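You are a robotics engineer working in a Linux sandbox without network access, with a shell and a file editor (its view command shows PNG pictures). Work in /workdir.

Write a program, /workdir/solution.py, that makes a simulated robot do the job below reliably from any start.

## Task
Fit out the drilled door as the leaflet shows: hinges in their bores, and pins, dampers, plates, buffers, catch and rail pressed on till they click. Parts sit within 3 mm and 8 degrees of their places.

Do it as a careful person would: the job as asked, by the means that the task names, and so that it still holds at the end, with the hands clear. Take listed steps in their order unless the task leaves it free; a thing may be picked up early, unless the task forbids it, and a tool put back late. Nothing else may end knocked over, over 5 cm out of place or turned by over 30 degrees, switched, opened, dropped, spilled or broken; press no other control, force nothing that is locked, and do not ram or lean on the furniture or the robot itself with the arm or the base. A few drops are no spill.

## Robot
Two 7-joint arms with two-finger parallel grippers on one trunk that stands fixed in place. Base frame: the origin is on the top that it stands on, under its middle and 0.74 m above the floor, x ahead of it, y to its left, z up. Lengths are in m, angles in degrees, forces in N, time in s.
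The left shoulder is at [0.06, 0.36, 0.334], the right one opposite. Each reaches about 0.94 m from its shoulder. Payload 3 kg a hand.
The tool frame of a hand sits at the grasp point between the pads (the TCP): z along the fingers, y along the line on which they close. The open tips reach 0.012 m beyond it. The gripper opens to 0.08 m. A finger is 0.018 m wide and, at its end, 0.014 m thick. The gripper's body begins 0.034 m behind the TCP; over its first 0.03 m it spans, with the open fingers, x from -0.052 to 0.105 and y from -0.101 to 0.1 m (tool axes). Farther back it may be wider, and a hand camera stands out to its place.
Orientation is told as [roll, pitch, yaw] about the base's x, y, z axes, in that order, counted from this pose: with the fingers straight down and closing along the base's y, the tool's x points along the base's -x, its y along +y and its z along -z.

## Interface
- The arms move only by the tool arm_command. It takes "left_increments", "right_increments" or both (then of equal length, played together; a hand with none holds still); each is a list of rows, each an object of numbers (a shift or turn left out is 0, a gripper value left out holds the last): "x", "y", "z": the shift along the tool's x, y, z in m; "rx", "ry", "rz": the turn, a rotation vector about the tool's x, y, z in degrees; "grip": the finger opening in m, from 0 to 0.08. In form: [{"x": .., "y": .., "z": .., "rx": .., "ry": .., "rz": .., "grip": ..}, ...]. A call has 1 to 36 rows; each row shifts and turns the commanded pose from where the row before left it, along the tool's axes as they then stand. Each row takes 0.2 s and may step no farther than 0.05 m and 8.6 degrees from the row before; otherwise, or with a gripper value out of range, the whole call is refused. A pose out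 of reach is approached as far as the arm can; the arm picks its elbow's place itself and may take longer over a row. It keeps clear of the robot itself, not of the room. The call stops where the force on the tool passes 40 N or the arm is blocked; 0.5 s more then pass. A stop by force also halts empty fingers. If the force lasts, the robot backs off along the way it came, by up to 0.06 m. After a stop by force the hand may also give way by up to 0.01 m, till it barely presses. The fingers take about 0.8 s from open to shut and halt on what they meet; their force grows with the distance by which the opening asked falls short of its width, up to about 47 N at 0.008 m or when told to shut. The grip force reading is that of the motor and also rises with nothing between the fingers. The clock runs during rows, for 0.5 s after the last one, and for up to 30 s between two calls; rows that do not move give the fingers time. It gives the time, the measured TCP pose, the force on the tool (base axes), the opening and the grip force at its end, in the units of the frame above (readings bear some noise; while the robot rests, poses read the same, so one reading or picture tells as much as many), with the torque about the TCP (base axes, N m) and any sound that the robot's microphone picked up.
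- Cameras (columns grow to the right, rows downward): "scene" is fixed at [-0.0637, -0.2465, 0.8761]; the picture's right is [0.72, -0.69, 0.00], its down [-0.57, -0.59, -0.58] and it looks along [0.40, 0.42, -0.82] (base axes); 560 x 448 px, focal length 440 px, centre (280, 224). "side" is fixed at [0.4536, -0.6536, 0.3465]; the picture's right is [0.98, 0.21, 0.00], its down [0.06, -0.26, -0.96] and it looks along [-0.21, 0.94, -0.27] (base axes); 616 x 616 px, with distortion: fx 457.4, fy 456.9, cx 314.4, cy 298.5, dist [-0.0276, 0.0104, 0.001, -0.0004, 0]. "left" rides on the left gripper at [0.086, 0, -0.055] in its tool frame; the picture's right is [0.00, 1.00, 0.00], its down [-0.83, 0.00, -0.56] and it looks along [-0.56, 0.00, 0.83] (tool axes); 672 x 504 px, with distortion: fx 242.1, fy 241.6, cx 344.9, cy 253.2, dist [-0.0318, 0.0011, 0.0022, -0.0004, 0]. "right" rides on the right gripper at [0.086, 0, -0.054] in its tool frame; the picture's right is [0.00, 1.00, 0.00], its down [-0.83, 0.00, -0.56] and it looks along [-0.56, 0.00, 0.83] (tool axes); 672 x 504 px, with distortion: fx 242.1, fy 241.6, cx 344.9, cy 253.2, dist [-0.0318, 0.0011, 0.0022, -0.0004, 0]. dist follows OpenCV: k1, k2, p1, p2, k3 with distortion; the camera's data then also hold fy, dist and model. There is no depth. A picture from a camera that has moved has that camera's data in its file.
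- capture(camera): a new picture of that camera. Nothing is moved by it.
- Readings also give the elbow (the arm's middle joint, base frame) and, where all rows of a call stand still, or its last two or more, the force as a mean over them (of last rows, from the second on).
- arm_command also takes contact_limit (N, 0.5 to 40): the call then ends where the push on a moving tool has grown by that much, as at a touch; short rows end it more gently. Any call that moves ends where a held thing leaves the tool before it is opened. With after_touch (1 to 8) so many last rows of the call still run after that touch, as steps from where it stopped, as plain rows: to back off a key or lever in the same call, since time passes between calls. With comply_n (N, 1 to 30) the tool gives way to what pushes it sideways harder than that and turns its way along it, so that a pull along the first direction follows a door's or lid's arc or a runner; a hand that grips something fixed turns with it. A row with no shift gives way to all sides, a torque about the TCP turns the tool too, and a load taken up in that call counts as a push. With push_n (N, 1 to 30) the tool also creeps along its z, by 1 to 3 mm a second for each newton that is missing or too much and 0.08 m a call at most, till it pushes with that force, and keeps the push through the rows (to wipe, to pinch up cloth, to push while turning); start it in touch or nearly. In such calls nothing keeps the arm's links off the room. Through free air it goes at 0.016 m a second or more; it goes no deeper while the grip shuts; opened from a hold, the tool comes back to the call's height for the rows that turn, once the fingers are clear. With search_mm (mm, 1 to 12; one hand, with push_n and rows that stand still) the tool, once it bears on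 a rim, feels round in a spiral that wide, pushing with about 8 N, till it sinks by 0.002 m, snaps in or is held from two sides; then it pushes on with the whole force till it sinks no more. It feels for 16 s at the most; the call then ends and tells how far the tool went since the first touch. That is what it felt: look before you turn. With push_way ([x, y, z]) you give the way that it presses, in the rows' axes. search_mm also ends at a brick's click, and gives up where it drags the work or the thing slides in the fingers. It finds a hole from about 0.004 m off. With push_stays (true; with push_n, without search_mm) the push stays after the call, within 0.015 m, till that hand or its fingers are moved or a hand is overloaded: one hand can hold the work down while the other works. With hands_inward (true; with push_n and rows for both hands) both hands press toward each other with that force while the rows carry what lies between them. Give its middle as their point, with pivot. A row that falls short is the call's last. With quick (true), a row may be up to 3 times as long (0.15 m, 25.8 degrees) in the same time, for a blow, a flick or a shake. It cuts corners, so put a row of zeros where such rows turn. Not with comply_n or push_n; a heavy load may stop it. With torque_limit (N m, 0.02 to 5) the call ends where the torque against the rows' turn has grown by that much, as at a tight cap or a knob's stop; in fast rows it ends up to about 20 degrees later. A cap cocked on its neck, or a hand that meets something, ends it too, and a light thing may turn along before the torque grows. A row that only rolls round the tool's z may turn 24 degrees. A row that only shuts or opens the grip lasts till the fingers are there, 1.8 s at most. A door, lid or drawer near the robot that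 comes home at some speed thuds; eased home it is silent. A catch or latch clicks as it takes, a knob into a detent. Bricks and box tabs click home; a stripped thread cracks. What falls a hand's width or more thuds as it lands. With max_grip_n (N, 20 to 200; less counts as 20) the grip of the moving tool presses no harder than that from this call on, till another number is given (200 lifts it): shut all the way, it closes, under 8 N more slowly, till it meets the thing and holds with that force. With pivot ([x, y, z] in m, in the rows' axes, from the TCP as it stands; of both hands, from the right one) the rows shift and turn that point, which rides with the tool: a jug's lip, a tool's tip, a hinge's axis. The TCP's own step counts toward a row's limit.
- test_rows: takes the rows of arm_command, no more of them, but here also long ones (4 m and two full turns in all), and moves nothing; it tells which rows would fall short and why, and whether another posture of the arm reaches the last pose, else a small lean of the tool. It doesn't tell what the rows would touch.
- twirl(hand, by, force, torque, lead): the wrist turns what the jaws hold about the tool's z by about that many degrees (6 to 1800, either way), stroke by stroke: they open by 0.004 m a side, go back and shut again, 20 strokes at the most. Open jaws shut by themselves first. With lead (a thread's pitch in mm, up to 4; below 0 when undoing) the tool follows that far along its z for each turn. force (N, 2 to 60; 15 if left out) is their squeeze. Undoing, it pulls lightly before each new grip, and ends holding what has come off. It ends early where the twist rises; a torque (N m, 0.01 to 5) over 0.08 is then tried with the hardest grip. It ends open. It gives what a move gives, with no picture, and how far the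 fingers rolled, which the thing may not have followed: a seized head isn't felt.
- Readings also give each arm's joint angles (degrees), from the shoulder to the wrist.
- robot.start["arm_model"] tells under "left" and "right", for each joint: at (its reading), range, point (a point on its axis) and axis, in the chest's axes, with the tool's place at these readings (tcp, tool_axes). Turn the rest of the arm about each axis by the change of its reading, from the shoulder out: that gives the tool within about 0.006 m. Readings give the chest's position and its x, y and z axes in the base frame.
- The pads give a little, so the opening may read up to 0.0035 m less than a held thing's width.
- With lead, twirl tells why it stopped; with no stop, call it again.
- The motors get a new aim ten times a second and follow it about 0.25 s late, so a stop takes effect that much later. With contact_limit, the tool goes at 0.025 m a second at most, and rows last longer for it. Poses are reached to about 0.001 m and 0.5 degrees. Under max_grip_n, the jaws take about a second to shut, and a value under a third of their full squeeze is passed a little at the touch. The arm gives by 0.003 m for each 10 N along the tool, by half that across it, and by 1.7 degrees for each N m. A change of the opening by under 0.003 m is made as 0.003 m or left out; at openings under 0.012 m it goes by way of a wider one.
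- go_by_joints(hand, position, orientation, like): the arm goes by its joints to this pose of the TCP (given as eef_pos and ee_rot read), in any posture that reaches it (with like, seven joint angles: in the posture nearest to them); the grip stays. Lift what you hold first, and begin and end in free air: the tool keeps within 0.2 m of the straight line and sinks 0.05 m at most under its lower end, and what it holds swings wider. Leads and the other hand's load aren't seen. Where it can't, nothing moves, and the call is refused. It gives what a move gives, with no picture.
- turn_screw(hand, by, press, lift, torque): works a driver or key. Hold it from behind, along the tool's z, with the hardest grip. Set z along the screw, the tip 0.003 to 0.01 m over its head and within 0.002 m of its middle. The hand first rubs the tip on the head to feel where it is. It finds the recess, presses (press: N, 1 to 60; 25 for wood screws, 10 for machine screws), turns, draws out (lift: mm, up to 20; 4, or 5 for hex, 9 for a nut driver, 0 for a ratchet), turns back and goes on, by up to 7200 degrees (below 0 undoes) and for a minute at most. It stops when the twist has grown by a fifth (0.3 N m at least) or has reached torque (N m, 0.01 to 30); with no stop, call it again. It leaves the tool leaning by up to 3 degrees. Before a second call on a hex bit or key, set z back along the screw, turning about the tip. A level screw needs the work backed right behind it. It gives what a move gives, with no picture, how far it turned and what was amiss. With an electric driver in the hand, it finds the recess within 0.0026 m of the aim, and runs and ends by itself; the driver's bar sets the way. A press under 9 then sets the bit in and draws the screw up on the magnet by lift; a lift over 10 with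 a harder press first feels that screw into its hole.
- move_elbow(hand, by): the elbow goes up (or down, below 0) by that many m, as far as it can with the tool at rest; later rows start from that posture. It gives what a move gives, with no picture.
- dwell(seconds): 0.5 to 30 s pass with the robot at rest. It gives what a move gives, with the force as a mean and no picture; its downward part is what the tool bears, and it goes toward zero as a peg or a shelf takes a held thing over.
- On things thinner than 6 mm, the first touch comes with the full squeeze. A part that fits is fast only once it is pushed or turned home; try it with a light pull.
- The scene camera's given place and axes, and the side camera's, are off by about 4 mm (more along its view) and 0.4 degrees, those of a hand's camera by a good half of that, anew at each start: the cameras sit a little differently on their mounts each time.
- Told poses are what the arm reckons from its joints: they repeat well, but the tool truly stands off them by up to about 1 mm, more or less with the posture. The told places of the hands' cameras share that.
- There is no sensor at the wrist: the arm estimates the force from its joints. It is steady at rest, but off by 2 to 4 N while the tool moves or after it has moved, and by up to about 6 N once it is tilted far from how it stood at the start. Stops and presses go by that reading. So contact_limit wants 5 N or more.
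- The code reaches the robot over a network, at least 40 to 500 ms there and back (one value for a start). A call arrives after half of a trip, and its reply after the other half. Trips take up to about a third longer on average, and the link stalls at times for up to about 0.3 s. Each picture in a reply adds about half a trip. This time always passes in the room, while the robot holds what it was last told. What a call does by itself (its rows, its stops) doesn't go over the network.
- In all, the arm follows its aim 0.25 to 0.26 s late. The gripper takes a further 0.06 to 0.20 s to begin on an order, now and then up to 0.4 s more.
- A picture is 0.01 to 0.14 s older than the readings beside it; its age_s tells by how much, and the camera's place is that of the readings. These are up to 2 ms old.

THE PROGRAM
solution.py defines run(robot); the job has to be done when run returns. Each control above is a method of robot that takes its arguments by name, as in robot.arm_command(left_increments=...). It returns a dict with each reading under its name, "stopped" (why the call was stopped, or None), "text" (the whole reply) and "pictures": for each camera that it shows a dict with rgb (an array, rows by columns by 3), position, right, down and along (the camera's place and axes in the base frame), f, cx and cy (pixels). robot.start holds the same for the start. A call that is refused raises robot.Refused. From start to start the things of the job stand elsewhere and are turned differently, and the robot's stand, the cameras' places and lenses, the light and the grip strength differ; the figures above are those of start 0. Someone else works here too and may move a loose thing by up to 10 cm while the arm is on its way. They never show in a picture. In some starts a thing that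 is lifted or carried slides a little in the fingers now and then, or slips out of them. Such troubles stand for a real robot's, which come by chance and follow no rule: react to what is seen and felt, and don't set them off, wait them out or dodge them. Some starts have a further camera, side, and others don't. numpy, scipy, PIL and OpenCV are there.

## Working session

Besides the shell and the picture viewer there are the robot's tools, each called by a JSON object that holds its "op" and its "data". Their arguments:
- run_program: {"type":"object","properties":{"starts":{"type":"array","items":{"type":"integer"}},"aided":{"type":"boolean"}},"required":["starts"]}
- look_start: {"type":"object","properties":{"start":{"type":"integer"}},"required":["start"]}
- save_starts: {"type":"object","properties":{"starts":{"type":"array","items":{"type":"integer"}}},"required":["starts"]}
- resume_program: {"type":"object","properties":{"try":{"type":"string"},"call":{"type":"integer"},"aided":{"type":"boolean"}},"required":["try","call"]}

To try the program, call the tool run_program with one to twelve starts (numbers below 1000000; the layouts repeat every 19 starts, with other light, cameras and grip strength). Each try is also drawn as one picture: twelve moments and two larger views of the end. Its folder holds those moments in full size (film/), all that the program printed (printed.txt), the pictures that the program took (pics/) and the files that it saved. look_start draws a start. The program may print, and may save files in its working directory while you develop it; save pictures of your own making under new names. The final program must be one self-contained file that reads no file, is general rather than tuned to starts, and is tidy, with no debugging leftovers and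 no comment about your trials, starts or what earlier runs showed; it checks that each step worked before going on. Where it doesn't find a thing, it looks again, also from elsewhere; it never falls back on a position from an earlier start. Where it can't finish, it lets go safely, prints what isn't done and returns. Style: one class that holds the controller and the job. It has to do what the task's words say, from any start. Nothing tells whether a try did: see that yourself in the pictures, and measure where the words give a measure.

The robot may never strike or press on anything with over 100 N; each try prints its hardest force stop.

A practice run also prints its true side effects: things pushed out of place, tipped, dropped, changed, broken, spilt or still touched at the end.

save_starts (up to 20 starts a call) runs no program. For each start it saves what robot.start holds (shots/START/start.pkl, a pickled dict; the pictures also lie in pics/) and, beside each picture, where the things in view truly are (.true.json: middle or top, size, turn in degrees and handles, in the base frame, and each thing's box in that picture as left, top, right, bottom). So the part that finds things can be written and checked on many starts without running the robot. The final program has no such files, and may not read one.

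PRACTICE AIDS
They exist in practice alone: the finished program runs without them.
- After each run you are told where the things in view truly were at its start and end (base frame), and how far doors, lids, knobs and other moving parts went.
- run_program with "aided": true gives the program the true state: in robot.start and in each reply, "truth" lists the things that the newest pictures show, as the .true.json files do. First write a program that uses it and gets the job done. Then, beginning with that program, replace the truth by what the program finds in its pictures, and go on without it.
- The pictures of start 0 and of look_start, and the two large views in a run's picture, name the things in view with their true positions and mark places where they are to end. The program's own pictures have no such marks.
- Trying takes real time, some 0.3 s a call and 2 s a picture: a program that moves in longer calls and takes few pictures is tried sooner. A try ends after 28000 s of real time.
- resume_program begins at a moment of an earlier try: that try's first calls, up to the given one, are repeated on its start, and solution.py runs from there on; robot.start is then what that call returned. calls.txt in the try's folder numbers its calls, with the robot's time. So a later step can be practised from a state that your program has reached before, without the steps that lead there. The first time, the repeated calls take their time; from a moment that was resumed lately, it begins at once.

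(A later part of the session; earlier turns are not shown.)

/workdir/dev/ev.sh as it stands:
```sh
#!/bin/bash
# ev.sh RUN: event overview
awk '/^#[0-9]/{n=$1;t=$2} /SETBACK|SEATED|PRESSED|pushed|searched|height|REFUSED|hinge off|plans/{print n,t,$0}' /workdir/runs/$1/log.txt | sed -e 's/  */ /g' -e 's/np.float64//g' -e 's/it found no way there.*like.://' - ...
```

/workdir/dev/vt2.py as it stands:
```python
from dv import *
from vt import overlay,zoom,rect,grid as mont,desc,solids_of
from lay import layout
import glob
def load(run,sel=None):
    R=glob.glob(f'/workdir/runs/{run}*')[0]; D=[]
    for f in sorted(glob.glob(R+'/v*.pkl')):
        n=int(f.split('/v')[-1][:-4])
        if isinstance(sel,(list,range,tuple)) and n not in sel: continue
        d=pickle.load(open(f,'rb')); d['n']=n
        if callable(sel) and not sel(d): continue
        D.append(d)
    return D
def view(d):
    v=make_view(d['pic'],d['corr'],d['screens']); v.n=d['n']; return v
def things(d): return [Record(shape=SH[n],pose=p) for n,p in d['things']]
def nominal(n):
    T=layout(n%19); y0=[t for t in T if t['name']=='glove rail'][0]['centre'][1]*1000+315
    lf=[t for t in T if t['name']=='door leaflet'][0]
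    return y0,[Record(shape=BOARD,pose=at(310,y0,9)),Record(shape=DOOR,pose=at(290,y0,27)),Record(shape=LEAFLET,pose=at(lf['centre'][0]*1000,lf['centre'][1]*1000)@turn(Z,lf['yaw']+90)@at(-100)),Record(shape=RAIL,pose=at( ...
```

{"op": "run_program", "data": {"starts": [22,23,24,25,26,27,28,29,30,31,32,37], "aided": true}}

```text
start 22: the program ran to its end; ended at 2100 s after 992 calls; force stops 0; side effects: none; picture: runs/020_start22/film.png
truly, at the start (base frame, m): cup hinge middle [0.305, 0.364, 0.035], turned 69.0 degrees; cup hinge middle [0.325, 0.145, 0.044], turned -90.0 degrees; hinge damper middle [0.503, 0.346, 0.011], turned -67.0 degrees; cross plate middle [0.236, 0.14, 0.021], turned -90.0 degrees; hinge damper middle [0.411, 0.218, 0.02], turned 32.0 degrees; cross plate middle [0.221, 0.245, 0.021], turned -166.0 degrees; locking pin middle [0.352, -0.313, 0.015], turned -83.0 degrees; locking pin middle [0.321, -0.378, 0.015], turned -115.0 degrees; locking pin middle [0.207, -0.381, 0.015], turned 157.0 degrees; locking pin middle [0.333, -0.345, 0.024], turned -90.0 degrees; door buffer middle [0.487, -0.368, 0.007], turned -150.0 degrees; door buffer middle [0.289, -0.518, 0.01], turned 19.0 degrees; catch button middle [0.367, -0.494, 0.011], turned 9.0 degrees; glove rail middle [0.31, -0.42, 0.04], turned 0.0 degrees; door leaflet middle [0.581, -0.099, 0.133], turned -91.0 degrees; green kit board middle [0.31, -0.105, 0.013], turned -90.0 degrees
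truly, at the end (base frame, m): cup hinge middle [0.38, -0.21, 0.05], turned -91.0 degrees; cup hinge middle [0.38, 0.0, 0.05], turned -90.0 degrees; hinge damper middle [0.503, 0.346, 0.011], turned -67.0 degrees; cross plate middle [0.236, 0.14, 0.021], turned -90.0 degrees; hinge damper middle [0.411, 0.218, 0.02], turned 32.0 degrees; cross plate middle [0.221, 0.245, 0.021], turned -166.0 degrees; locking pin middle [0.351, -0.313, 0.015], turned -173.0 degrees; locking pin middle [0.32, -0.377, 0.015], turned 156.0 degrees; locking pin middle [0.207, -0.379, 0.015], turned 64.0 degrees; locking pin middle [0.333, -0.345, 0.024], turned -90.0 degrees; door buffer middle [0.487, -0.368, 0.007], turned -150.0 degrees; door buffer middle [0.289, -0.518, 0.01], turned 19.0 degrees; catch button middle [0.367, -0.494, 0.011], turned 9.0 degrees; glove rail middle [0.31, -0.42, 0.04], turned 0.0 degrees
Stopped: the pin cannot be brought home
Not fitted: pin, pin, pin, pin, damper, damper, plate, plate, buffer, buffer, catch, rail

start 23: the program ran to its end; ended at 1943 s after 1044 calls; force stops 0; side effects: none; picture: runs/020_start23/film.png
truly, at the start (base frame, m): cup hinge middle [0.43, 0.299, 0.044], turned -81.0 degrees; cup hinge middle [0.325, 0.295, 0.044], turned -90.0 degrees; hinge damper middle [0.44, 0.404, 0.02], turned -15.0 degrees; cross plate middle [0.25, 0.319, 0.021], turned -18.0 degrees; hinge damper middle [0.362, 0.48, 0.011], turned -127.0 degrees; cross plate middle [0.319, 0.426, 0.021], turned 159.0 degrees; locking pin middle [0.136, -0.248, 0.006], turned 93.0 degrees; locking pin middle [0.241, -0.195, 0.024], turned -90.0 degrees; locking pin middle [0.258, -0.229, 0.015], turned -118.0 degrees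; locking pin middle [0.32, -0.242, 0.015], turned 14.0 degrees; door buffer middle [0.383, -0.299, 0.016], turned -136.0 degrees; door buffer middle [0.273, -0.319, 0.016], turned -29.0 degrees; catch button middle [0.218, -0.314, 0.02], turned 174.0 degrees; glove rail middle [0.31, -0.27, 0.04], turned 0.0 degrees; door leaflet middle [0.583, 0.071, 0.133], turned -91.0 degrees; green kit board middle [0.31, 0.045, 0.013], turned -90.0 degrees
truly, at the end (base frame, m): cup hinge middle [0.378, -0.06, 0.05], turned -90.0 degrees; cup hinge middle [0.379, 0.15, 0.05], turned -91.0 degrees; hinge damper middle [0.381, -0.06, 0.048], turned -90.0 degrees; cross plate middle [0.389, -0.06, 0.071], turned -90.0 degrees; hinge damper middle [0.381, 0.15, 0.048], turned -91.0 degrees; cross plate middle [0.39, 0.15, 0.071], turned -90.0 degrees; locking pin middle [0.372, -0.036, 0.029], turned -176.0 degrees; locking pin middle [0.372, 0.126, 0.028], turned 31.0 degrees; locking pin middle [0.372, -0.084, 0.028], turned -118.0 degrees; locking pin middle [0.372, 0.174, 0.029], turned -112.0 degrees; door buffer middle [0.2, 0.2, 0.028], turned 110.0 degrees; door buffer middle [0.2, -0.11, 0.028], turned -41.0 degrees; catch button middle [0.202, 0.045, 0.026], turned 143.0 degrees; glove rail middle [0.265, 0.045, 0.042], turned -90.0 degrees; chopstick middle [0.176, -0.72, 0.002], turned -90.0 degrees; chopstick middle [0.16, -0.72, 0.002], turned -90.0 degrees
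truly, parts that move: brown pizza box right front ear turns from 90 (shut) to 0 (open) degrees: -0 at the start, -0 to -0 on the way, -0 at the end; brown pizza box right side turns from 90 (shut) to 0 (open) degrees: 0 at the start, 0 to 0 on the way, 0 at the end
The door is fitted out.

start 24: the program ran to its end; ended at 1855 s after 967 calls; force stops 0; side effects: none; picture: runs/020_start24/film.png
truly, at the start (base frame, m): cup hinge middle [0.211, 0.521, 0.044], turned -74.0 degrees; cup hinge middle [0.327, 0.482, 0.044], turned 89.0 degrees; hinge damper middle [0.574, 0.454, 0.011], turned -99.0 degrees; cross plate middle [0.236, 0.44, 0.021], turned -90.0 degrees; hinge damper middle [0.274, 0.641, 0.011], turned 169.0 degrees; cross plate middle [0.447, 0.569, 0.021], turned -76.0 degrees; locking pin middle [0.342, -0.074, 0.015], turned 124.0 degrees; locking pin middle [0.326, -0.02, 0.015], turned 26.0 degrees; locking pin middle [0.184, -0.072, 0.015], turned 98.0 degrees; locking pin middle [0.141, -0.101, 0.006], turned -141.0 degrees; door buffer middle [0.385, -0.173, 0.016], turned 165.0 degrees; door buffer middle [0.437, -0.148, 0.016], turned 84.0 degrees; catch button middle [0.326, -0.2, 0.011], turned 151.0 degrees; glove rail middle [0.31, -0.12, 0.04], turned 0.0 degrees; door leaflet middle [0.576, 0.205, 0.133], turned -92.0 degrees; drilled door middle [0.29, 0.195, 0.018], turned -90.0 degrees
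truly, at the end (base frame, m): cup hinge middle [0.379, 0.091, 0.05], turned -90.0 degrees; cup hinge middle [0.378, 0.301, 0.05], turned -89.0 degrees; hinge damper middle [0.381, 0.301, 0.048], turned -89.0 degrees; cross plate middle [0.389, 0.091, 0.071], turned -90.0 degrees; hinge damper middle [0.381, 0.091, 0.048], turned -90.0 degrees; cross plate middle [0.389, 0.301, 0.071], turned -89.0 degrees; locking pin middle [0.371, 0.325, 0.028], turned -93.0 degrees; locking pin middle [0.371, 0.277, 0.028], turned 32.0 degrees; locking pin middle [0.372, 0.067, 0.028], turned 41.0 degrees; door buffer middle [0.201, 0.041, 0.028], turned 129.0 degrees; door buffer middle [0.2, 0.351, 0.028], turned 138.0 degrees; catch button middle [0.202, 0.196, 0.026], turned 166.0 degrees; glove rail middle [0.265, 0.196, 0.042], turned -90.0 degrees; chopstick middle [0.176, -0.57, 0.002], turned -90.0 degrees; chopstick middle [0.16, -0.57, 0.002], turned -90.0 degrees; spoon middle [0.12, -0.569, 0.003], turned -90.0 degrees
The door is fitted out.

start 25: the program ran to its end; ended at 1429 s after 909 calls; force stops 1, the hardest at 40 N; side effects: none; picture: runs/020_start25/film.png
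truly, at the start (base frame, m): cup hinge middle [0.405, 0.538, 0.016], turned -14.0 degrees; cup hinge middle [0.325, 0.345, 0.044], turned -90.0 degrees; hinge damper middle [0.513, 0.381, 0.011], turned 145.0 degrees; cross plate middle [0.236, 0.34, 0.021], turned -90.0 degrees; hinge damper middle [0.27, 0.403, 0.02], turned 114.0 degrees; cross plate middle [0.226, 0.488, 0.017], turned -75.0 degrees; locking pin middle [0.328, -0.173, 0.015], turned 74.0 degrees; locking pin middle [0.176, -0.188, 0.015], turned -169.0 degrees; locking pin middle [0.287, -0.145, 0.024], turned -90.0 degrees; locking pin middle [0.238, -0.186, 0.015], turned 52.0 degrees; door buffer middle [0.525, -0.14, 0.007], turned 159.0 degrees; door buffer middle [0.431, 0.03, 0.016], turned 43.0 degrees; catch button middle [0.188, -0.253, 0.02], turned 134.0 degrees; glove rail middle [0.31, -0.22, 0.04], turned 0.0 degrees; door leaflet middle [0.587, 0.126, 0.133], turned -90.0 degrees; green kit board middle [0.31, 0.095, 0.013], turned -90.0 degrees
truly, at the end (base frame, m): cup hinge middle [0.379, -0.01, 0.05], turned -90.0 degrees; cup hinge middle [0.379, 0.199, 0.05], turned -89.0 degrees; hinge damper middle [0.381, 0.199, 0.048], turned -89.0 degrees; cross plate middle [0.389, 0.199, 0.071], turned -89.0 degrees; hinge damper middle [0.382, -0.01, 0.048], turned -90.0 degrees; cross plate middle [0.39, -0.01, 0.071], turned -90.0 degrees; locking pin middle [0.372, -0.035, 0.028], turned 81.0 degrees; locking pin middle [0.372, 0.223, 0.028], turned -100.0 degrees; locking pin middle [0.372, 0.013, 0.028], turned -165.0 degrees; locking pin middle [0.372, 0.175, 0.028], turned 111.0 degrees; door buffer middle [0.201, -0.061, 0.028], turned 130.0 degrees; door buffer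 middle [0.2, 0.249, 0.028], turned 58.0 degrees; catch button middle [0.203, 0.094, 0.026], turned -3.0 degrees; glove rail middle [0.266, 0.094, 0.042], turned -90.0 degrees; chopstick middle [0.176, -0.67, 0.002], turned -90.0 degrees; chopstick middle [0.16, -0.67, 0.002], turned -90.0 degrees
The door is fitted out.

start 26: the program ran to its end; ended at 1622 s after 922 calls; force stops 1, the hardest at 41 N; side effects: none; picture: runs/020_start26/film.png
truly, at the start (base frame, m): cup hinge middle [0.404, 0.327, 0.044], turned 18.0 degrees; cup hinge middle [0.325, 0.295, 0.044], turned -90.0 degrees; hinge damper middle [0.243, 0.498, 0.011], turned -132.0 degrees; cross plate middle [0.236, 0.29, 0.021], turned -90.0 degrees; hinge damper middle [0.462, 0.422, 0.02], turned -67.0 degrees; cross plate middle [0.278, 0.361, 0.021], turned -23.0 degrees; locking pin middle [0.195, -0.195, 0.024], turned -90.0 degrees; locking pin middle [0.223, -0.236, 0.015], turned 18.0 degrees; locking pin middle [0.352, -0.169, 0.015], turned -7.0 degrees; door buffer middle [0.35, -0.313, 0.016], turned 38.0 degrees; door buffer middle [0.487, -0.211, 0.007], turned -129.0 degrees; catch button middle [0.398, -0.312, 0.02], turned -179.0 degrees; glove rail middle [0.31, -0.27, 0.04], turned 0.0 degrees; door leaflet middle [0.576, 0.057, 0.133], turned -89.0 degrees; drilled door middle [0.29, 0.045, 0.018], turned -90.0 degrees; green kit board middle [0.31, 0.045, 0.013], turned -90.0 degrees
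truly, at the end (base frame, m): cup hinge middle [0.377, 0.151, 0.05], turned -90.0 degrees; cup hinge middle [0.378, -0.059, 0.05], turned -90.0 degrees; hinge damper middle [0.38, -0.059, 0.048], turned -90.0 degrees; cross plate middle [0.389, 0.151, 0.071], turned -89.0 degrees; hinge damper middle [0.38, 0.151, 0.048], turned -91.0 degrees; cross plate middle [0.389, -0.059, 0.071], turned -90.0 degrees; locking pin middle [0.372, -0.083, 0.028], turned 177.0 degrees; locking pin middle [0.37, 0.127, 0.028], turned 65.0 degrees; locking pin middle [0.372, -0.035, 0.028], turned -100.0 degrees; locking pin middle [0.37, 0.175, 0.028], turned -95.0 degrees; door buffer middle [0.198, 0.2, 0.028], turned -23.0 degrees; catch button middle [0.202, 0.045, 0.026], turned -28.0 degrees; glove rail middle [0.264, 0.045, 0.042], turned -89.0 degrees; chopstick middle [0.176, -0.72, 0.002], turned -90.0 degrees; chopstick middle [0.16, -0.72, 0.002], turned -90.0 degrees
The door is fitted out.

start 27: the program ran to its end; ended at 1599 s after 984 calls; force stops 3, the hardest at 42 N; side effects: none; picture: runs/020_start27/film.png
truly, at the start (base frame, m): cup hinge middle [0.383, 0.437, 0.044], turned 33.0 degrees; cup hinge middle [0.325, 0.345, 0.044], turned -90.0 degrees; hinge damper middle [0.434, 0.265, 0.02], turned -25.0 degrees; cross plate middle [0.236, 0.34, 0.021], turned -90.0 degrees; hinge damper middle [0.258, 0.534, 0.011], turned 84.0 degrees; cross plate middle [0.21, 0.454, 0.021], turned -123.0 degrees; locking pin middle [0.164, -0.19, 0.015], turned 173.0 degrees; locking pin middle [0.348, -0.187, 0.015], turned -72.0 degrees; locking pin middle [0.234, -0.181, 0.015], turned 34.0 degrees; locking pin middle [0.325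, -0.117, 0.015], turned -174.0 degrees; door buffer middle [0.432, -0.007, 0.016], turned -20.0 degrees; door buffer middle [0.275, -0.277, 0.016], turned -159.0 degrees; catch button middle [0.351, -0.307, 0.011], turned 56.0 degrees; glove rail middle [0.31, -0.22, 0.04], turned 0.0 degrees; door leaflet middle [0.587, 0.091, 0.133], turned -90.0 degrees
truly, at the end (base frame, m): cup hinge middle [0.38, -0.008, 0.05], turned -89.0 degrees; cup hinge middle [0.379, 0.201, 0.05], turned -90.0 degrees; hinge damper middle [0.381, 0.201, 0.048], turned -89.0 degrees; cross plate middle [0.391, -0.008, 0.071], turned -91.0 degrees; hinge damper middle [0.382, -0.008, 0.048], turned -89.0 degrees; cross plate middle [0.389, 0.201, 0.071], turned -91.0 degrees; locking pin middle [0.372, 0.015, 0.028], turned -85.0 degrees; locking pin middle [0.372, 0.225, 0.028], turned -100.0 degrees; locking pin middle [0.372, -0.033, 0.028], turned 44.0 degrees; locking pin middle [0.372, 0.177, 0.028], turned 97.0 degrees; door buffer middle [0.2, 0.251, 0.028], turned 92.0 degrees; door buffer middle [0.201, -0.059, 0.028], turned 85.0 degrees; catch button middle [0.203, 0.096, 0.026], turned -154.0 degrees; glove rail middle [0.266, 0.096, 0.042], turned -90.0 degrees; chopstick middle [0.176, -0.67, 0.002], turned -90.0 degrees; chopstick middle [0.16, -0.67, 0.002], turned -90.0 degrees
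The door is fitted out.

start 28: the program ran to its end; ended at 1777 s after 1003 calls; force stops 0; side effects: none; picture: runs/020_start28/film.png
truly, at the start (base frame, m): cup hinge middle [0.198, 0.598, 0.038], turned 166.0 degrees; cup hinge middle [0.34, 0.444, 0.044], turned -86.0 degrees; hinge damper middle [0.454, 0.473, 0.02], turned 126.0 degrees; cross plate middle [0.236, 0.44, 0.021], turned -90.0 degrees; hinge damper middle [0.434, 0.527, 0.02], turned -47.0 degrees; cross plate middle [0.353, 0.669, 0.012], turned 48.0 degrees; locking pin middle [0.235, -0.088, 0.015], turned 143.0 degrees; locking pin middle [0.241, -0.045, 0.024], turned -90.0 degrees; locking pin middle [0.338, -0.004, 0.015], turned 50.0 degrees; locking pin middle [0.345, -0.079, 0.015], turned 99.0 degrees; door buffer middle [0.29, -0.234, 0.007], turned 167.0 degrees; door buffer middle [0.142, -0.133, 0.007], turned 113.0 degrees; catch button middle [0.42, -0.165, 0.02], turned 161.0 degrees; glove rail middle [0.31, -0.12, 0.04], turned 0.0 degrees; door leaflet middle [0.565, 0.195, 0.133], turned -90.0 degrees; drilled door middle [0.29, 0.195, 0.018], turned -90.0 degrees
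truly, at the end (base frame, m): cup hinge middle [0.379, 0.09, 0.05], turned -90.0 degrees; cup hinge middle [0.379, 0.3, 0.05], turned -90.0 degrees; hinge damper middle [0.381, 0.09, 0.048], turned -90.0 degrees; cross plate middle [0.389, 0.09, 0.071], turned -90.0 degrees; hinge damper middle [0.382, 0.3, 0.048], turned -90.0 degrees; cross plate middle [0.39, 0.3, 0.071], turned -90.0 degrees; locking pin middle [0.372, 0.066, 0.028], turned -179.0 degrees; locking pin middle [0.372, 0.114, 0.028], turned -44.0 degrees; locking pin middle [0.372, 0.324, 0.028], turned -69.0 degrees; locking pin middle [0.372, 0.276, 0.028], turned 30.0 degrees; door buffer middle [0.2, 0.04, 0.028], turned -89.0 degrees; door buffer middle [0.201, 0.35, 0.028], turned -164.0 degrees; catch button middle [0.203, 0.195, 0.026], turned -168.0 degrees; glove rail middle [0.266, 0.195, 0.042], turned -90.0 degrees; chopstick middle [0.176, -0.57, 0.002], turned -90.0 degrees; chopstick middle [0.16, -0.57, 0.002], turned -90.0 degrees
The door is fitted out.

start 29: the program ran to its end; ended at 1449 s after 890 calls; force stops 0; side effects: none; picture: runs/020_start29/film.png
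truly, at the start (base frame, m): cup hinge middle [0.375, 0.514, 0.035], turned 60.0 degrees; cup hinge middle [0.325, 0.345, 0.044], turned -90.0 degrees; hinge damper middle [0.2, 0.422, 0.02], turned 31.0 degrees; cross plate middle [0.236, 0.34, 0.021], turned -90.0 degrees; hinge damper middle [0.101, 0.506, 0.011], turned 104.0 degrees; cross plate middle [0.4, 0.365, 0.021], turned -127.0 degrees; locking pin middle [0.177, -0.173, 0.015], turned -9.0 degrees; locking pin middle [0.351, -0.118, 0.015], turned -67.0 degrees; locking pin middle [0.208, -0.174, 0.015], turned -51.0 degrees; locking pin middle [0.324, -0.168, 0.015], turned -9.0 degrees; door buffer middle [0.453, -0.17, 0.016], turned -166.0 degrees; door buffer middle [0.504, -0.207, 0.007], turned 158.0 degrees; catch button middle [0.439, -0.093, 0.02], turned 108.0 degrees; glove rail middle [0.31, -0.22, 0.04], turned 0.0 degrees; door leaflet middle [0.572, 0.11, 0.133], turned -92.0 degrees
truly, at the end (base frame, m): cup hinge middle [0.379, 0.199, 0.05], turned -90.0 degrees; cup hinge middle [0.378, -0.01, 0.05], turned -90.0 degrees; hinge damper middle [0.381, -0.01, 0.048], turned -91.0 degrees; cross plate middle [0.39, 0.199, 0.071], turned -89.0 degrees; hinge damper middle [0.381, 0.199, 0.048], turned -90.0 degrees; cross plate middle [0.389, -0.011, 0.071], turned -90.0 degrees; locking pin middle [0.372, 0.175, 0.028], turned 104.0 degrees; locking pin middle [0.372, 0.223, 0.028], turned -102.0 degrees; locking pin middle [0.371, -0.035, 0.028], turned 96.0 degrees; locking pin middle [0.372, 0.013, 0.028], turned -91.0 degrees; door buffer middle [0.2, -0.06, 0.028], turned -46.0 degrees; door buffer middle [0.201, 0.25, 0.028], turned 178.0 degrees; catch button middle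 [0.202, 0.095, 0.026], turned -118.0 degrees; glove rail middle [0.265, 0.094, 0.042], turned -90.0 degrees; chopstick middle [0.176, -0.67, 0.002], turned -90.0 degrees; chopstick middle [0.16, -0.67, 0.002], turned -90.0 degrees
The door is fitted out.

start 30: the program ran to its end; ended at 1852 s after 951 calls; force stops 1, the hardest at 42 N; side effects: none; picture: runs/020_start30/film.png
truly, at the start (base frame, m): cup hinge middle [0.39, 0.564, 0.044], turned -12.0 degrees; cup hinge middle [0.325, 0.445, 0.044], turned -90.0 degrees; hinge damper middle [0.325, 0.598, 0.011], turned 173.0 degrees; cross plate middle [0.222, 0.482, 0.021], turned 107.0 degrees; hinge damper middle [0.127, 0.534, 0.011], turned -100.0 degrees; cross plate middle [0.229, 0.573, 0.021], turned 50.0 degrees; locking pin middle [0.195, -0.045, 0.024], turned -90.0 degrees; locking pin middle [0.164, -0.088, 0.015], turned 64.0 degrees; locking pin middle [0.287, -0.045, 0.024], turned -90.0 degrees; locking pin middle [0.271, -0.088, 0.015], turned 65.0 degrees; door buffer middle [0.271, -0.165, 0.016], turned 172.0 degrees; door buffer middle [0.449, -0.075, 0.016], turned 85.0 degrees; catch button middle [0.156, -0.178, 0.02], turned -30.0 degrees; glove rail middle [0.31, -0.12, 0.04], turned 0.0 degrees; door leaflet middle [0.565, 0.195, 0.133], turned -90.0 degrees; green kit board middle [0.31, 0.195, 0.013], turned -90.0 degrees
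truly, at the end (base frame, m): cup hinge middle [0.379, 0.298, 0.05], turned -91.0 degrees; cup hinge middle [0.376, 0.088, 0.05], turned -90.0 degrees; hinge damper middle [0.381, 0.298, 0.048], turned -91.0 degrees; cross plate middle [0.389, 0.298, 0.071], turned -91.0 degrees; hinge damper middle [0.379, 0.088, 0.048], turned -90.0 degrees; cross plate middle [0.387, 0.088, 0.071], turned -91.0 degrees; locking pin middle [0.371, 0.112, 0.028], turned 58.0 degrees; locking pin middle [0.37, 0.064, 0.028], turned 64.0 degrees; locking pin middle [0.372, 0.274, 0.028], turned 104.0 degrees; locking pin middle [0.373, 0.322, 0.028], turned -15.0 degrees; door buffer middle [0.201, 0.35, 0.028], turned 145.0 degrees; door buffer middle [0.198, 0.04, 0.028], turned 164.0 degrees; catch button middle [0.202, 0.195, 0.026], turned -121.0 degrees; glove rail middle [0.265, 0.194, 0.042], turned -90.0 degrees; chopstick middle [0.176, -0.57, 0.002], turned -90.0 degrees; chopstick middle [0.16, -0.57, 0.002], turned -90.0 degrees
The door is fitted out.

start 31: the program ran to its end; ended at 1479 s after 924 calls; force stops 0; side effects: none; picture: runs/020_start31/film.png
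truly, at the start (base frame, m): cup hinge middle [0.322, 0.498, 0.038], turned 146.0 degrees; cup hinge middle [0.322, 0.373, 0.044], turned -5.0 degrees; hinge damper middle [0.495, 0.428, 0.011], turned 93.0 degrees; cross plate middle [0.236, 0.34, 0.021], turned -90.0 degrees; hinge damper middle [0.487, 0.513, 0.011], turned -8.0 degrees; cross plate middle [0.409, 0.365, 0.021], turned 23.0 degrees; locking pin middle [0.235, -0.19, 0.015], turned 120.0 degrees; locking pin middle [0.159, -0.173, 0.015], turned 21.0 degrees; locking pin middle [0.309, -0.179, 0.015], turned 25.0 degrees; locking pin middle [0.201, -0.175, 0.015], turned 36.0 degrees; door buffer middle [0.158, -0.269, 0.016], turned 58.0 degrees; door buffer middle [0.481, -0.221, 0.01], turned 34.0 degrees; catch button middle [0.478, -0.176, 0.011], turned -46.0 degrees; glove rail middle [0.31, -0.22, 0.04], turned 0.0 degrees; door leaflet middle [0.576, 0.093, 0.133], turned -89.0 degrees
truly, at the end (base frame, m): cup hinge middle [0.378, -0.01, 0.05], turned -90.0 degrees; cup hinge middle [0.379, 0.199, 0.05], turned -90.0 degrees; hinge damper middle [0.38, -0.01, 0.048], turned -90.0 degrees; cross plate middle [0.39, 0.199, 0.071], turned -90.0 degrees; hinge damper middle [0.381, 0.199, 0.048], turned -90.0 degrees; cross plate middle [0.389, -0.01, 0.071], turned -90.0 degrees; locking pin middle [0.372, 0.224, 0.028], turned -56.0 degrees; locking pin middle [0.372, 0.176, 0.028], turned 36.0 degrees; locking pin middle [0.371, 0.014, 0.028], turned -95.0 degrees; locking pin middle [0.371, -0.034, 0.028], turned 161.0 degrees; door buffer middle [0.2, -0.06, 0.028], turned 111.0 degrees; door buffer middle [0.2, 0.25, 0.028], turned 175.0 degrees; catch button middle [0.202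, 0.095, 0.026], turned 131.0 degrees; glove rail middle [0.265, 0.095, 0.042], turned -90.0 degrees; chopstick middle [0.176, -0.67, 0.002], turned -90.0 degrees; chopstick middle [0.16, -0.67, 0.002], turned -90.0 degrees
The door is fitted out.

start 32: the program ran to its end; ended at 1452 s after 894 calls; force stops 0; side effects: none; picture: runs/020_start32/film.png
truly, at the start (base frame, m): cup hinge middle [0.188, 0.564, 0.044], turned -162.0 degrees; cup hinge middle [0.325, 0.445, 0.044], turned -90.0 degrees; hinge damper middle [0.366, 0.508, 0.02], turned -76.0 degrees; cross plate middle [0.236, 0.44, 0.021], turned -90.0 degrees; hinge damper middle [0.473, 0.504, 0.017], turned -104.0 degrees; cross plate middle [0.485, 0.618, 0.012], turned 167.0 degrees; locking pin middle [0.348, -0.018, 0.015], turned -82.0 degrees; locking pin middle [0.063, 0.068, 0.006], turned -69.0 degrees; locking pin middle [0.287, -0.045, 0.024], turned -90.0 degrees; locking pin middle [0.349, -0.078, 0.015], turned 154.0 degrees; door buffer middle [0.441, 0.114, 0.016], turned 131.0 degrees; door buffer middle [0.405, -0.084, 0.016], turned 82.0 degrees; catch button middle [0.148, -0.143, 0.011], turned 52.0 degrees; glove rail middle [0.31, -0.12, 0.04], turned 0.0 degrees; door leaflet middle [0.565, 0.195, 0.133], turned -90.0 degrees; green kit board middle [0.31, 0.195, 0.013], turned -90.0 degrees
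truly, at the end (base frame, m): cup hinge middle [0.379, 0.091, 0.05], turned -90.0 degrees; cup hinge middle [0.379, 0.3, 0.05], turned -91.0 degrees; hinge damper middle [0.382, 0.3, 0.048], turned -91.0 degrees; cross plate middle [0.39, 0.3, 0.071], turned -90.0 degrees; hinge damper middle [0.381, 0.091, 0.048], turned -89.0 degrees; cross plate middle [0.389, 0.091, 0.071], turned -90.0 degrees; locking pin middle [0.372, 0.067, 0.028], turned 66.0 degrees; locking pin middle [0.373, 0.325, 0.028], turned -90.0 degrees; locking pin middle [0.373, 0.277, 0.028], turned 104.0 degrees; locking pin middle [0.372, 0.115, 0.028], turned 137.0 degrees; door buffer middle [0.201, 0.351, 0.028], turned -176.0 degrees; door buffer middle [0.201, 0.041, 0.028], turned 127.0 degrees; catch button middle [0.203, 0.196, 0.026], turned 156.0 degrees; glove rail middle [0.266, 0.196, 0.042], turned -90.0 degrees; chopstick middle [0.176, -0.57, 0.002], turned -90.0 degrees; chopstick middle [0.16, -0.57, 0.002], turned -90.0 degrees
The door is fitted out.

start 37: the program ran to its end; ended at 1566 s after 957 calls; force stops 0; side effects: none; picture: runs/020_start37/film.png
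truly, at the start (base frame, m): cup hinge middle [0.511, 0.43, 0.035], turned 27.0 degrees; cup hinge middle [0.336, 0.374, 0.044], turned 82.0 degrees; hinge damper middle [0.311, 0.487, 0.016], turned -170.0 degrees; cross plate middle [0.236, 0.34, 0.021], turned -90.0 degrees; hinge damper middle [0.349, 0.537, 0.011], turned 80.0 degrees; cross plate middle [0.209, 0.432, 0.021], turned -52.0 degrees; locking pin middle [0.187, -0.175, 0.015], turned -164.0 degrees; locking pin middle [0.226, -0.182, 0.015], turned 164.0 degrees; locking pin middle [0.259, -0.191, 0.015], turned -140.0 degrees; locking pin middle [0.336, -0.17, 0.015], turned 118.0 degrees; door buffer middle [0.281, -0.286, 0.016], turned -31.0 degrees; door buffer middle [0.329, -0.296, 0.007], turned -86.0 degrees; catch button middle [0.429, -0.239, 0.02], turned -27.0 degrees; glove rail middle [0.31, -0.22, 0.04], turned 0.0 degrees; door leaflet middle [0.577, 0.104, 0.133], turned -89.0 degrees
truly, at the end (base frame, m): cup hinge middle [0.378, 0.2, 0.05], turned -90.0 degrees; cup hinge middle [0.379, -0.009, 0.05], turned -89.0 degrees; hinge damper middle [0.382, -0.009, 0.048], turned -89.0 degrees; cross plate middle [0.39, -0.009, 0.071], turned -90.0 degrees; hinge damper middle [0.381, 0.2, 0.048], turned -90.0 degrees; cross plate middle [0.389, 0.2, 0.071], turned -90.0 degrees; locking pin middle [0.372, 0.014, 0.028], turned -64.0 degrees; locking pin middle [0.372, -0.034, 0.028], turned 31.0 degrees; locking pin middle [0.372, 0.176, 0.028], turned 96.0 degrees; locking pin middle [0.372, 0.224, 0.028], turned 4.0 degrees; door buffer middle [0.2, 0.25, 0.028], turned 179.0 degrees; door buffer middle [0.201, -0.06, 0.028], turned -131.0 degrees; catch button middle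 [0.202, 0.095, 0.026], turned -42.0 degrees; glove rail middle [0.265, 0.095, 0.042], turned -90.0 degrees; chopstick middle [0.176, -0.67, 0.002], turned -90.0 degrees; chopstick middle [0.16, -0.67, 0.002], turned -90.0 degrees
The door is fitted out.
```

```bash
cd /workdir/dev; ./ev.sh 020_start22 | cut -c1-170 | head -90
```

```text
 plan hinge; height -0.63 of 12; pushed -0.63 [ 0.1 -0.1] 0;#100 t208 SEATED hinge True
 plan hinge; height 0.52 of 12; pushed 0.52 [0.1 0. ] 0;#134 t252 SEATED hinge True
#142 t266 #- go_by_joints REFUSED [-117.748, 87.088, 84.456, 169.455, -73.351, 95.979, -115.0]}
 plan pin; plan pin; plan pin;#265 t529 #- go_by_joints REFUSED [41.897, -81.221, -72.708, 166.08, -80.977, 81.861, -199.0]}
 plan pin; plan pin;#341 t690 #- go_by_joints REFUSED [52.62, -79.642, -86.124, 166.572, -65.073, 103.085, -169.0]}
 plan pin; plan pin; plan pin; plan pin; plan pin;#520 t1090 #- go_by_joints REFUSED [98.142, 6.813, -64.464, 161.484, 153.663, -29.119, -79.0]}
#523 t1096 #- go_by_joints REFUSED [93.727, 94.95, -117.272, 168.489, 66.428, 121.741, -31.0]}
 plan pin; plan pin; plan pin; plan pin; plan pin; plan pin; plan pin; plan pin; plan pin; plan pin; plan pin;#926 t1982 #- go_by_joints REFUSED [-66.3, -9.05, 62.217, 16
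 plan pin; plan pin;
```

```bash
cd /workdir/dev; for s in 23 24 25 26 27 28 29 30 31 32 37; do echo "== $s: refused $(grep -c REFUSED ../runs/020_start$s/log.txt)"; ./ev.sh 020_start$s | grep "SETBACK\|hinge off" | sed 's/.*\(#[0-9]* [0-9.s]* SETBACK\)/\1/' | cut -c1-110; done
```

```text
== 23: refused 1
 plan plate;#679 t1304 SETBACK no place to look from
 plan plate;#724 t1386 SETBACK no place to look from
#732 t1400 SETBACK the plate is not seen between the fingers
#744 t1418 SETBACK the plate is not seen between the fingers
 plan rail;#1009 t1881 SETBACK the rail is not seen between the fingers
#1016 t1895 SETBACK no place to look from
== 24: refused 8
 plan pin;#353 t706 SETBACK the fingers do not close on the pin
 height 10.15 of 12.3; pushed 7.38 [ 0.4 -0.3] 0;#436 t866 SETBACK the pin does not go in
#444 t882 hinge off by [-0.8 0.1 1.4] [ 0.1 5.3 -0.8]
#675 t1314 SETBACK no free way for the left arm
 plan buffer; plan buffer;#798 t1557 SETBACK the buffer has been moved
== 25: refused 1
 plan damper;#499 t804 SETBACK the damper has been moved
#517 t833 SETBACK the damper is not where it was
== 26: refused 5
#467 t849 SETBACK the pin does not click
#550 t1004 SETBACK no free way for the left arm
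== 27: refused 2
#239 t410 SETBACK the pin does not click
#267 t459 SETBACK the pin does not click
#642 t1054 SETBACK no free way for the left arm
 plan plate;#675 t1103 SETBACK the plate has been moved
#686 t1121 SETBACK the plate is not where it was
 plan rail;#958 t1558 SETBACK no place to look from
== 28: refused 1
#187 t357 SETBACK no free way for the right arm
 plan pin;#246 t458 SETBACK the pin has slipped away
 plan pin; plan pin;#436 t807 SETBACK the pin has slipped away
#482 t907 SETBACK no pin within reach
 plan plate;#668 t1237 SETBACK the plate has slipped away
 plan buffer; plan buffer;#858 t1545 SETBACK no place to look from
== 29: refused 7
#538 t885 SETBACK no free way for the left arm
 plan plate;#571 t937 SETBACK the fingers do not close on the plate
#712 t1154 SETBACK no place to look from
#712 t1154 SETBACK no place to look from
#712 t1154 SETBACK no place to look from
#715 t1161 SETBACK no place to look from
#749 t1226 SETBACK no buffer within reach
== 30: refused 3
 plan pin;#154 t334 SETBACK the pin has slipped away
 plan plate;#632 t1259 SETBACK no place to look from
#633 t1261 SETBACK no place to look from
#635 t1263 SETBACK no place to look from
#933 t1824 SETBACK the rail does not click
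== 31: refused 1
 plan pin;#432 t709 SETBACK the pin has slipped away
== 32: refused 5
#123 t237 SETBACK no free way for the left arm
 plan catch;#819 t1334 SETBACK no free way for the right arm
#820 t1337 SETBACK no free way for the right arm
#821 t1340 SETBACK no free way for the right arm
== 37: refused 4
 plan hinge;#91 t183 SETBACK the hinge has slipped away
 plan pin; plan pin;#238 t430 SETBACK the pin has slipped away
#631 t1043 SETBACK no free way for the left arm
 plan buffer;#708 t1176 SETBACK the buffer has been moved
#790 t1308 SETBACK the buffer is not where it was
```

```bash
cd /workdir/dev; grep -v "^#[0-9-]" ../runs/020_start22/log.txt | grep -v "^ *refit" | sed -n 1,110p | cut -c1-250
```

```text
    view 1 main/persist/find_workplace
    view 2 main/persist/find_workplace
    workplace [(array([ 305. , -106.3,    9. ]), np.float64(0.0), np.float64(0.78)), (array([ 286.6, -105.2,   27. ]), np.float64(-0.1), np.float64(0.77)), (array([479.1, -96.2,   0. ]), np.float64(-1.3), np.float64(0.54))]
    view 3 main/persist/calibrate
    view 4 main/persist/calibrate
    view 5 main/persist/calibrate
    view 6 main/persist/calibrate
    calibrated 4 0.9 [ 288.9 -106.1   27. ] [-0.  -0.  -0.4] [-0.6  0.5  0.8] [-0.7 -2.   2.1]
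    view 7 main/persist/calibrate
    view 8 main/persist/calibrate
    view 9 main/persist/calibrate
    view 10 main/persist/calibrate
    calibrated 4 0.9 [ 289.  -105.2   27. ] [-0.2 -0.  -0.3] [0.6 0.2 3.7] [-2.7 -1.3  1.9]
    view 11 persist/survey_table/survey
    view 12 persist/survey_table/survey
    view 13 persist/survey_table/survey
    view 14 persist/survey_table/survey
    view 15 persist/survey_table/survey
    view 16 persist/survey_table/survey
    view 17 persist/survey_table/survey
    found rail [ 305.7 -420.8   39.5] 0
    found hinge [323.9 143.9  43.3] 167.5
    found hinge [304.8 364.1  33.8] 140.23
    found damper [502.8 344.7  10.5] 115.2
    found plate [235.9 139.4  20.4] 102.58
    found damper [409.7 217.5  20.2] 102.29
    found plate [220.5 244.1  20.1] 72.24
    view 18 persist/survey_table/survey
    view 19 persist/survey_table/survey
    view 20 persist/survey_table/survey
    view 21 persist/survey_table/survey
    view 22 persist/survey_table/survey
    view 23 persist/survey_table/survey
    view 24 persist/survey_table/survey
    found rail [ 309.2 -420.    39.5] 0
    found buffer [ 288.3 -517.6   11. ] 53.42
    found buffer [ 486.3 -369.     7.7] 52.11
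    found pin [ 206.9 -380.    15.1] 50.8
    found pin [ 351.5 -313.7   15.9] 46.75
    found pin [ 332.2 -345.5   23.6] 41.0
    found catch [ 366.1 -494.2   11.5] 40.54
    found pin [ 319.4 -377.9   14.9] 32.43
    CHECKPOINT 71
    view 25 fetch/inspect/examine/close_views
    view 26 fetch/inspect/examine/close_views
    view 27 fetch/inspect/examine/close_views
    inspect hinge [(179, 'hinge', np.float64(1.0)), (179, 'hinge', np.float64(1.0)), (21, 'damper', np.float64(-0.1)), (5, 'damper', np.float64(-0.1))] [324.3 143.9  43.4]
    TRUTH hinge [325. 145.  44.] yaw -90.0 tilt 0 mine-true [-0.7 -1.1 -0.6] my tilt 0 yaw -90
    plans hinge [('l', 'F', 1.9), ('l', 'M', 18.0), ('r', 'F', 1.6), ('r', 'M', 17.9)]
    view 28 fill_seats/fetch/take/approach
    reached [ 0.6 -0.6  0.4] [0.  0.1 0. ]
    CHECKPOINT 89
    view 29 fill_seats/insert/hold_over/sight_load
    load hinge 1 [172.  168.  -12.5] [0. 0. 0.] 0 [ 0.3 -0.2 -0.3] [-0.2 -0.9 -0.2]
    TRUTH hinge [380.   1. 126.] yaw -90.0 tilt 1 mine-true [-1.4 -0.3 -0.1] my tilt 1 yaw -91
    view 30 fill_seats/insert/hold_over/sight_door
    TRUTH hinge [379.  -1.  76.] yaw -90.0 tilt 0 mine-true [-0.9 -0.6 -0.4] my tilt 1 yaw -90
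    height -0.63 of 12
    pushed -0.63 [ 0.1 -0.1] 0
    view 31 fill_seats/insert/sight_door
    TRUTH hinge [380.   0.  50.] yaw -90.0 tilt 6 mine-true [-2.9 -0.6  0.2] my tilt 0 yaw -90
    SEATED hinge True
    CHECKPOINT 101
    view 32 fetch/inspect/examine/close_views
    view 33 fetch/inspect/examine/close_views
    view 34 fetch/inspect/examine/close_views
    inspect hinge [(182, 'hinge', np.float64(1.0)), (181, 'hinge', np.float64(1.0)), (40, 'plate', np.float64(-0.1)), (40, 'plate', np.float64(0.1))] [304.3 363.2  35.2]
    TRUTH hinge [305. 364.  35.] yaw 69.0 tilt 0 mine-true [-0.7 -0.8  0.2] my tilt 0 yaw 69
    plans hinge [('l', 'F', 5.0), ('l', 'M', 19.4), ('r', 'F', 7.3), ('r', 'M', 20.6)]
    view 35 fill_seats/fetch/take/approach
    reached [ 0.2 -0.   0.3] [ 0.2 -0.2  0.2]
    CHECKPOINT 121
    view 36 fill_seats/insert/hold_over/sight_load
    load hinge 1 [ 79.   40.9 -18.3] [-4.1  0.   1.1] 6 [-0.8 -0.5 -0. ] [-0.3  1.3  0.5]
    TRUTH hinge [ 376. -211.  126.] yaw -90.0 tilt 1 mine-true [-0.5 -0.3  0.4] my tilt 1 yaw -90
    view 37 fill_seats/insert/hold_over/sight_door
    TRUTH hinge [ 377. -209.   76.] yaw -91.0 tilt 1 mine-true [-0.9 -0.9  0.2] my tilt 0 yaw -91
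    height 0.52 of 12
    pushed 0.52 [0.1 0. ] 0
    view 38 fill_seats/insert/sight_door
    TRUTH hinge [ 381. -210.   50.] yaw -91.0 tilt 6 mine-true [-3.8 -0.4  0.1] my tilt 0 yaw -90
    SEATED hinge True
    CHECKPOINT 135
    view 39 fetch/inspect/examine/close_views
    view 40 fetch/inspect/examine/close_views
    view 41 fetch/inspect/examine/close_views
    inspect pin [(55, 'pin', np.float64(-0.0)), (55, 'pin', np.float64(-0.0)), (39, 'pin', np.float64(-1.0)), (36, 'pin', np.float64(-0.0))] [ 207.6 -379.7   17.3]
    TRUTH pin [ 208. -380.   15.] yaw 68.0 tilt 90 mine-true [-0.4  0.3  2.3] my tilt 90 yaw 67
    plans pin [('r', 'M', 30.6), ('r', 'D', 27.2), ('r', 'D', 27.5), ('r', 'D', 29.8), ('r', 'D', 29.1), ('r', 'D', 29.0)]
    view 42 fill_seats/fetch/drag/approach
    reached [0.5 0.4 1.3] [ 0.2 -0.   0.3]
    CHECKPOINT 162
    view 43 fill_seats/look_round/survey
    view 44 fill_seats/look_round/survey
    view 45 fill_seats/look_round/survey
    view 46 fill_seats/look_round/survey
    found rail [ 308.8 -420.2   39.5] 0
    found pin [ 206.9 -379.3   15.1] 51.3
    found pin [ 350.1 -313.3   15.1] 46.7
    found pin [ 332.  -344.9   24.2] 44.97
    found pin [ 318.8 -377.6   15.2] 41.59
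    found catch [ 365.4 -494.6   11.3] 37.78
    CHECKPOINT 178
    view 47 fetch/inspect/examine/close_views
    view 48 fetch/inspect/examine/close_views
    view 49 fetch/inspect/examine/close_views
    inspect pin [(54, 'pin', np.float64(-0.1)), (54, 'pin', np.float64(-0.1)), (36, 'pin', np.float64(-0.2)), (31, 'pin', np.float64(1.0))] [ 207.3 -379.    17.4]
    TRUTH pin [ 208. -380.   15.] yaw 67.0 tilt 90 mine-true [-0.7  1.   2.4] my tilt 90 yaw 65
    plans pin [('r', 'M', 30.3), ('r', 'D', 27.1), ('r', 'D', 27.5), ('r', 'D', 30.8), ('r', 'D', 28.6), ('r', 'D', 29.1)]
    view 50 fill_seats/fetch/drag/approach
```

```bash
cd /workdir/dev; grep -v "^#[0-9-]" ../runs/020_start22/log.txt | grep  "TRUTH pin\|plans pin\|reached\|SETBACK" | sed -n 3,90p | cut -c1-150 | sed 's/  */ /g' | sed "s/('\([lr]\)', '\([A-Z]\)', \([0-9.]*\))/\1\2\3/g"; cat t9.py | head -30; cat lg.sh
```

```text
 TRUTH pin [ 208. -380. 15.] yaw 68.0 tilt 90 mine-true [-0.4 0.3 2.3] my tilt 90 yaw 67
 plans pin [rM30.6, rD27.2, rD27.5, rD29.8, rD29.1, rD29.0]
 reached [0.5 0.4 1.3] [ 0.2 -0. 0.3]
 TRUTH pin [ 208. -380. 15.] yaw 67.0 tilt 90 mine-true [-0.7 1. 2.4] my tilt 90 yaw 65
 plans pin [rM30.3, rD27.1, rD27.5, rD30.8, rD28.6, rD29.1]
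 reached [0.5 0.6 1.5] [-0.3 0.1 0.2]
 TRUTH pin [ 208. -380. 15.] yaw 67.0 tilt 90 mine-true [-0.7 0.8 0.1] my tilt 90 yaw 65
 plans pin [rM31.4, rD27.8, rD28.3, rD29.9, rD29.9, rD29.8]
 reached [-0.3 1. -0.2] [0.2 0.2 0.2]
 TRUTH pin [ 208. -380. 15.] yaw 67.0 tilt 90 mine-true [-0.9 0.6 1.1] my tilt 90 yaw -114
 plans pin [rM31.6, rD27.5, rD28.0, rD29.5, rD29.5]
 reached [0.2 0.4 0.4] [ 0.2 -0.1 -0.1]
 TRUTH pin [ 208. -380. 15.] yaw 67.0 tilt 90 mine-true [-1. 0.6 0.4] my tilt 90 yaw 79
 plans pin [rD27.0, rD27.5, rD29.8, rD28.9, rD29.0]
 reached [ 0.3 0. -0.2] [0.2 0.2 0.1]
 TRUTH pin [ 208. -380. 15.] yaw 67.0 tilt 90 mine-true [-0.9 0.7 1.8] my tilt 90 yaw 57
 plans pin [rM30.4, rD27.0, rD27.5, rD29.2, rD29.0, rD29.0]
 reached [-0.4 0.6 0.7] [-0.2 0.2 -0.1]
 TRUTH pin [ 208. -380. 15.] yaw 67.0 tilt 90 mine-true [-1. 0.6 2. ] my tilt 90 yaw -113
 plans pin [rM30.0, rD27.2, rD27.4, rD30.1, rD28.8, rD28.9]
 reached [-0. 0.7 0.9] [-0.2 0. 0.5]
 TRUTH pin [ 208. -380. 15.] yaw 67.0 tilt 90 mine-true [-1.2 0.3 1.3] my tilt 90 yaw 66
 plans pin [rM30.2, rD27.3, rD27.7, rD29.7, rD29.5, rD29.2]
 reached [-0.2 0.6 0.7] [ 0.1 0.2 -0.1]
 TRUTH pin [ 208. -380. 15.] yaw 66.0 tilt 90 mine-true [-1.1 0.8 1.2] my tilt 90 yaw -119
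 plans pin [rM32.2, rD27.3, rD29.6, rD28.3, rD28.8, rD29.3]
 reached [0.7 0.4 0.2] [-0.2 0. -0. ]
 TRUTH pin [ 208. -380. 15.] yaw 66.0 tilt 90 mine-true [-1.2 0.5 0.9] my tilt 90 yaw -115
 plans pin [rM33.0, rD27.1, rD27.6, rD30.3, rD29.4, rD29.1]
 reached [ 0.3 -0.2 0.1] [-0. 0. -0.1]
 TRUTH pin [ 207. -380. 15.] yaw 66.0 tilt 90 mine-true [0. 0.8 1.8] my tilt 90 yaw 62
 plans pin [rM30.2, rD26.8, rD27.3, rD29.4, rD29.3, rD28.8]
 reached [0.1 0.3 0.7] [-0.3 0.3 -0. ]
 TRUTH pin [ 208. -379. 15.] yaw 66.0 tilt 90 mine-true [-1. -0.1 0.7] my tilt 90 yaw 65
 plans pin [rM31.4, rD27.5, rD27.9, rD29.2, rD29.7, rD29.3]
 reached [ 0.9 -0.1 -0.1] [ 0.3 0.2 -0. ]
 TRUTH pin [ 207. -379. 15.] yaw 66.0 tilt 90 mine-true [ 0.2 -0.5 2. ] my tilt 90 yaw 65
 plans pin [rM30.0, rD27.1, rD27.5, rD29.9, rD28.5, rD29.0]
 reached [0.1 0.6 0.9] [-0.3 0.1 -0. ]
 TRUTH pin [ 207. -379. 15.] yaw 66.0 tilt 90 mine-true [-0.2 -0.4 2. ] my tilt 90 yaw -120
 plans pin [rM29.2, rD27.0, rD27.5, rD30.2, rD28.9, rD29.0]
 reached [0.5 0.2 0.9] [-0.4 0.2 0.1]
 TRUTH pin [ 207. -379. 15.] yaw 66.0 tilt 90 mine-true [-0.1 -0.1 0.2] my tilt 90 yaw 62
 plans pin [rM30.4, rD27.6, rD28.1, rD29.7, rD29.6]
 reached [-0.3 -0.2 -0.4] [-0.3 0.1 -0.1]
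 TRUTH pin [ 207. -379. 15.] yaw 66.0 tilt 90 mine-true [-0.1 0. 1.3] my tilt 90 yaw -116
 plans pin [rM30.3, rD27.5, rD27.9, rD30.6, rD29.0, rD29.4]
 reached [ 0.4 -0.1 0.8] [ 0.2 0.1 -0.1]
 TRUTH pin [ 207. -379. 15.] yaw 65.0 tilt 90 mine-true [-0.2 -0.2 1.2] my tilt 90 yaw 65
 plans pin [rM30.7, rD27.4, rD27.6, rD30.7, rD29.1, rD29.1]
 reached [-0.3 0.2 0.2] [-0.1 0.1 0.2]
 TRUTH pin [ 207. -379. 15.] yaw 65.0 tilt 90 mine-true [-0.5 -0.1 1.3] my tilt 90 yaw -115
 plans pin [rM29.6, rD27.2, rD27.5, rD29.5, rD29.2, rD29.0]
 reached [-0.3 0.6 0.5] [ 0.2 -0.2 -0. ]
 TRUTH pin [ 207. -379. 15.] yaw 65.0 tilt 90 mine-true [-0.2 -0.3 1.4] my tilt 90 yaw 62
 plans pin [rM30.3, rD27.4, rD27.9, rD29.7, rD28.9, rD29.4]
 reached [0. 0.8 0.7] [ 0. -0. 0.]
 TRUTH pin [ 207. -379. 15.] yaw 65.0 tilt 90 mine-true [-0.1 -0.2 1.7] my tilt 90 yaw 81
 plans pin [rM30.4, rD27.3, rD27.8, rD33.5, rD29.0, rD29.3]
 reached [0.3 0.6 0.7] [ 0. -0. 0.3]
 TRUTH pin [ 207. -379. 15.] yaw 65.0 tilt 90 mine-true [-0. -0.3 2.6] my tilt 90 yaw -116
 plans pin [rM29.6, rD27.1, rD27.6, rD29.3, rD28.6, rD29.1]
 reached [-0.2 0.6 1.6] [-0.2 0. -0.1]
 TRUTH pin [ 207. -379. 15.] yaw 65.0 tilt 90 mine-true [-0.3 -0.1 2.3] my tilt 90 yaw 64
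 plans pin [rM29.3, rD27.3, rD27.5, rD29.2, rD29.2, rD29.0]
 reached [-0.2 1. 1.4] [ 0. -0.1 0. ]
 TRUTH pin [ 207. -379. 15.] yaw 64.0 tilt 90 mine-true [-0.2 0.1 0.5] my tilt 90 yaw 65
 plans pin [rD27.2, rD27.7, rD30.8, rD28.8, rD29.2]
 reached [-0.2 0.1 -0.1] [-0.3 -0.2 -0.1]
from vt2 import *
run=sys.argv[1]; name=sys.argv[2]; sel=eval(sys.argv[3]); half=int(sys.argv[4]) if len(sys.argv)>4 else 26
f=SH[name]; ims=[]
for d in load(run,sel):
    v=view(d); tr=[np.array(t['centre'])*1000 for t in d['truth'] or () if NAMES.get(t['name']) is f]
    mine=[p for n,p in d['things'] if n==name]
    axis=lambda c:norm(c-v.pose[:3,3])-0.8*(c-v.pose[:3,3])@v.pose[:3,2]
    p=d['load'][1] if d['load'] and d['load'][0]==name else min(mine,key=lambda p:axis(put(p,f.middle)),default=None)
    c=put(p,f.middle) if p is not None else min(tr,key=axis)
    im=zoom(v,c,half,320/2/half,[(f,p)] if p is not None and len(sys.argv)<6 else [])
    cv2.putText(im,'%d %s'%(d['n'],d['tag'][-18:]),(3,14),0,.5,(0,255,255)); ims.append(im)
mont(ims,5)
#!/bin/bash
# lg.sh run [from call] [to call]: compact log
awk -v a=${2:-0} -v b=${3:-99999} '/^#[0-9]/{n=substr($1,2)+0} n>=a&&n<=b' /workdir/runs/$1*/log.txt | sed -e "s,stops so far[^|]*,," -e 's/ q \[[^]]*\]//' -e 's/np.float64//g' -e 's/  */ /g' -e 's/\[ /[/g' -e 's/head pan, tilt: \[[^]]*\]//' -e 's/stopped in row/row/' -e 's/ w[0-9]* / /' -e "s/'contact_limit'/cl/" | cut -c1-${W:-190}
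```

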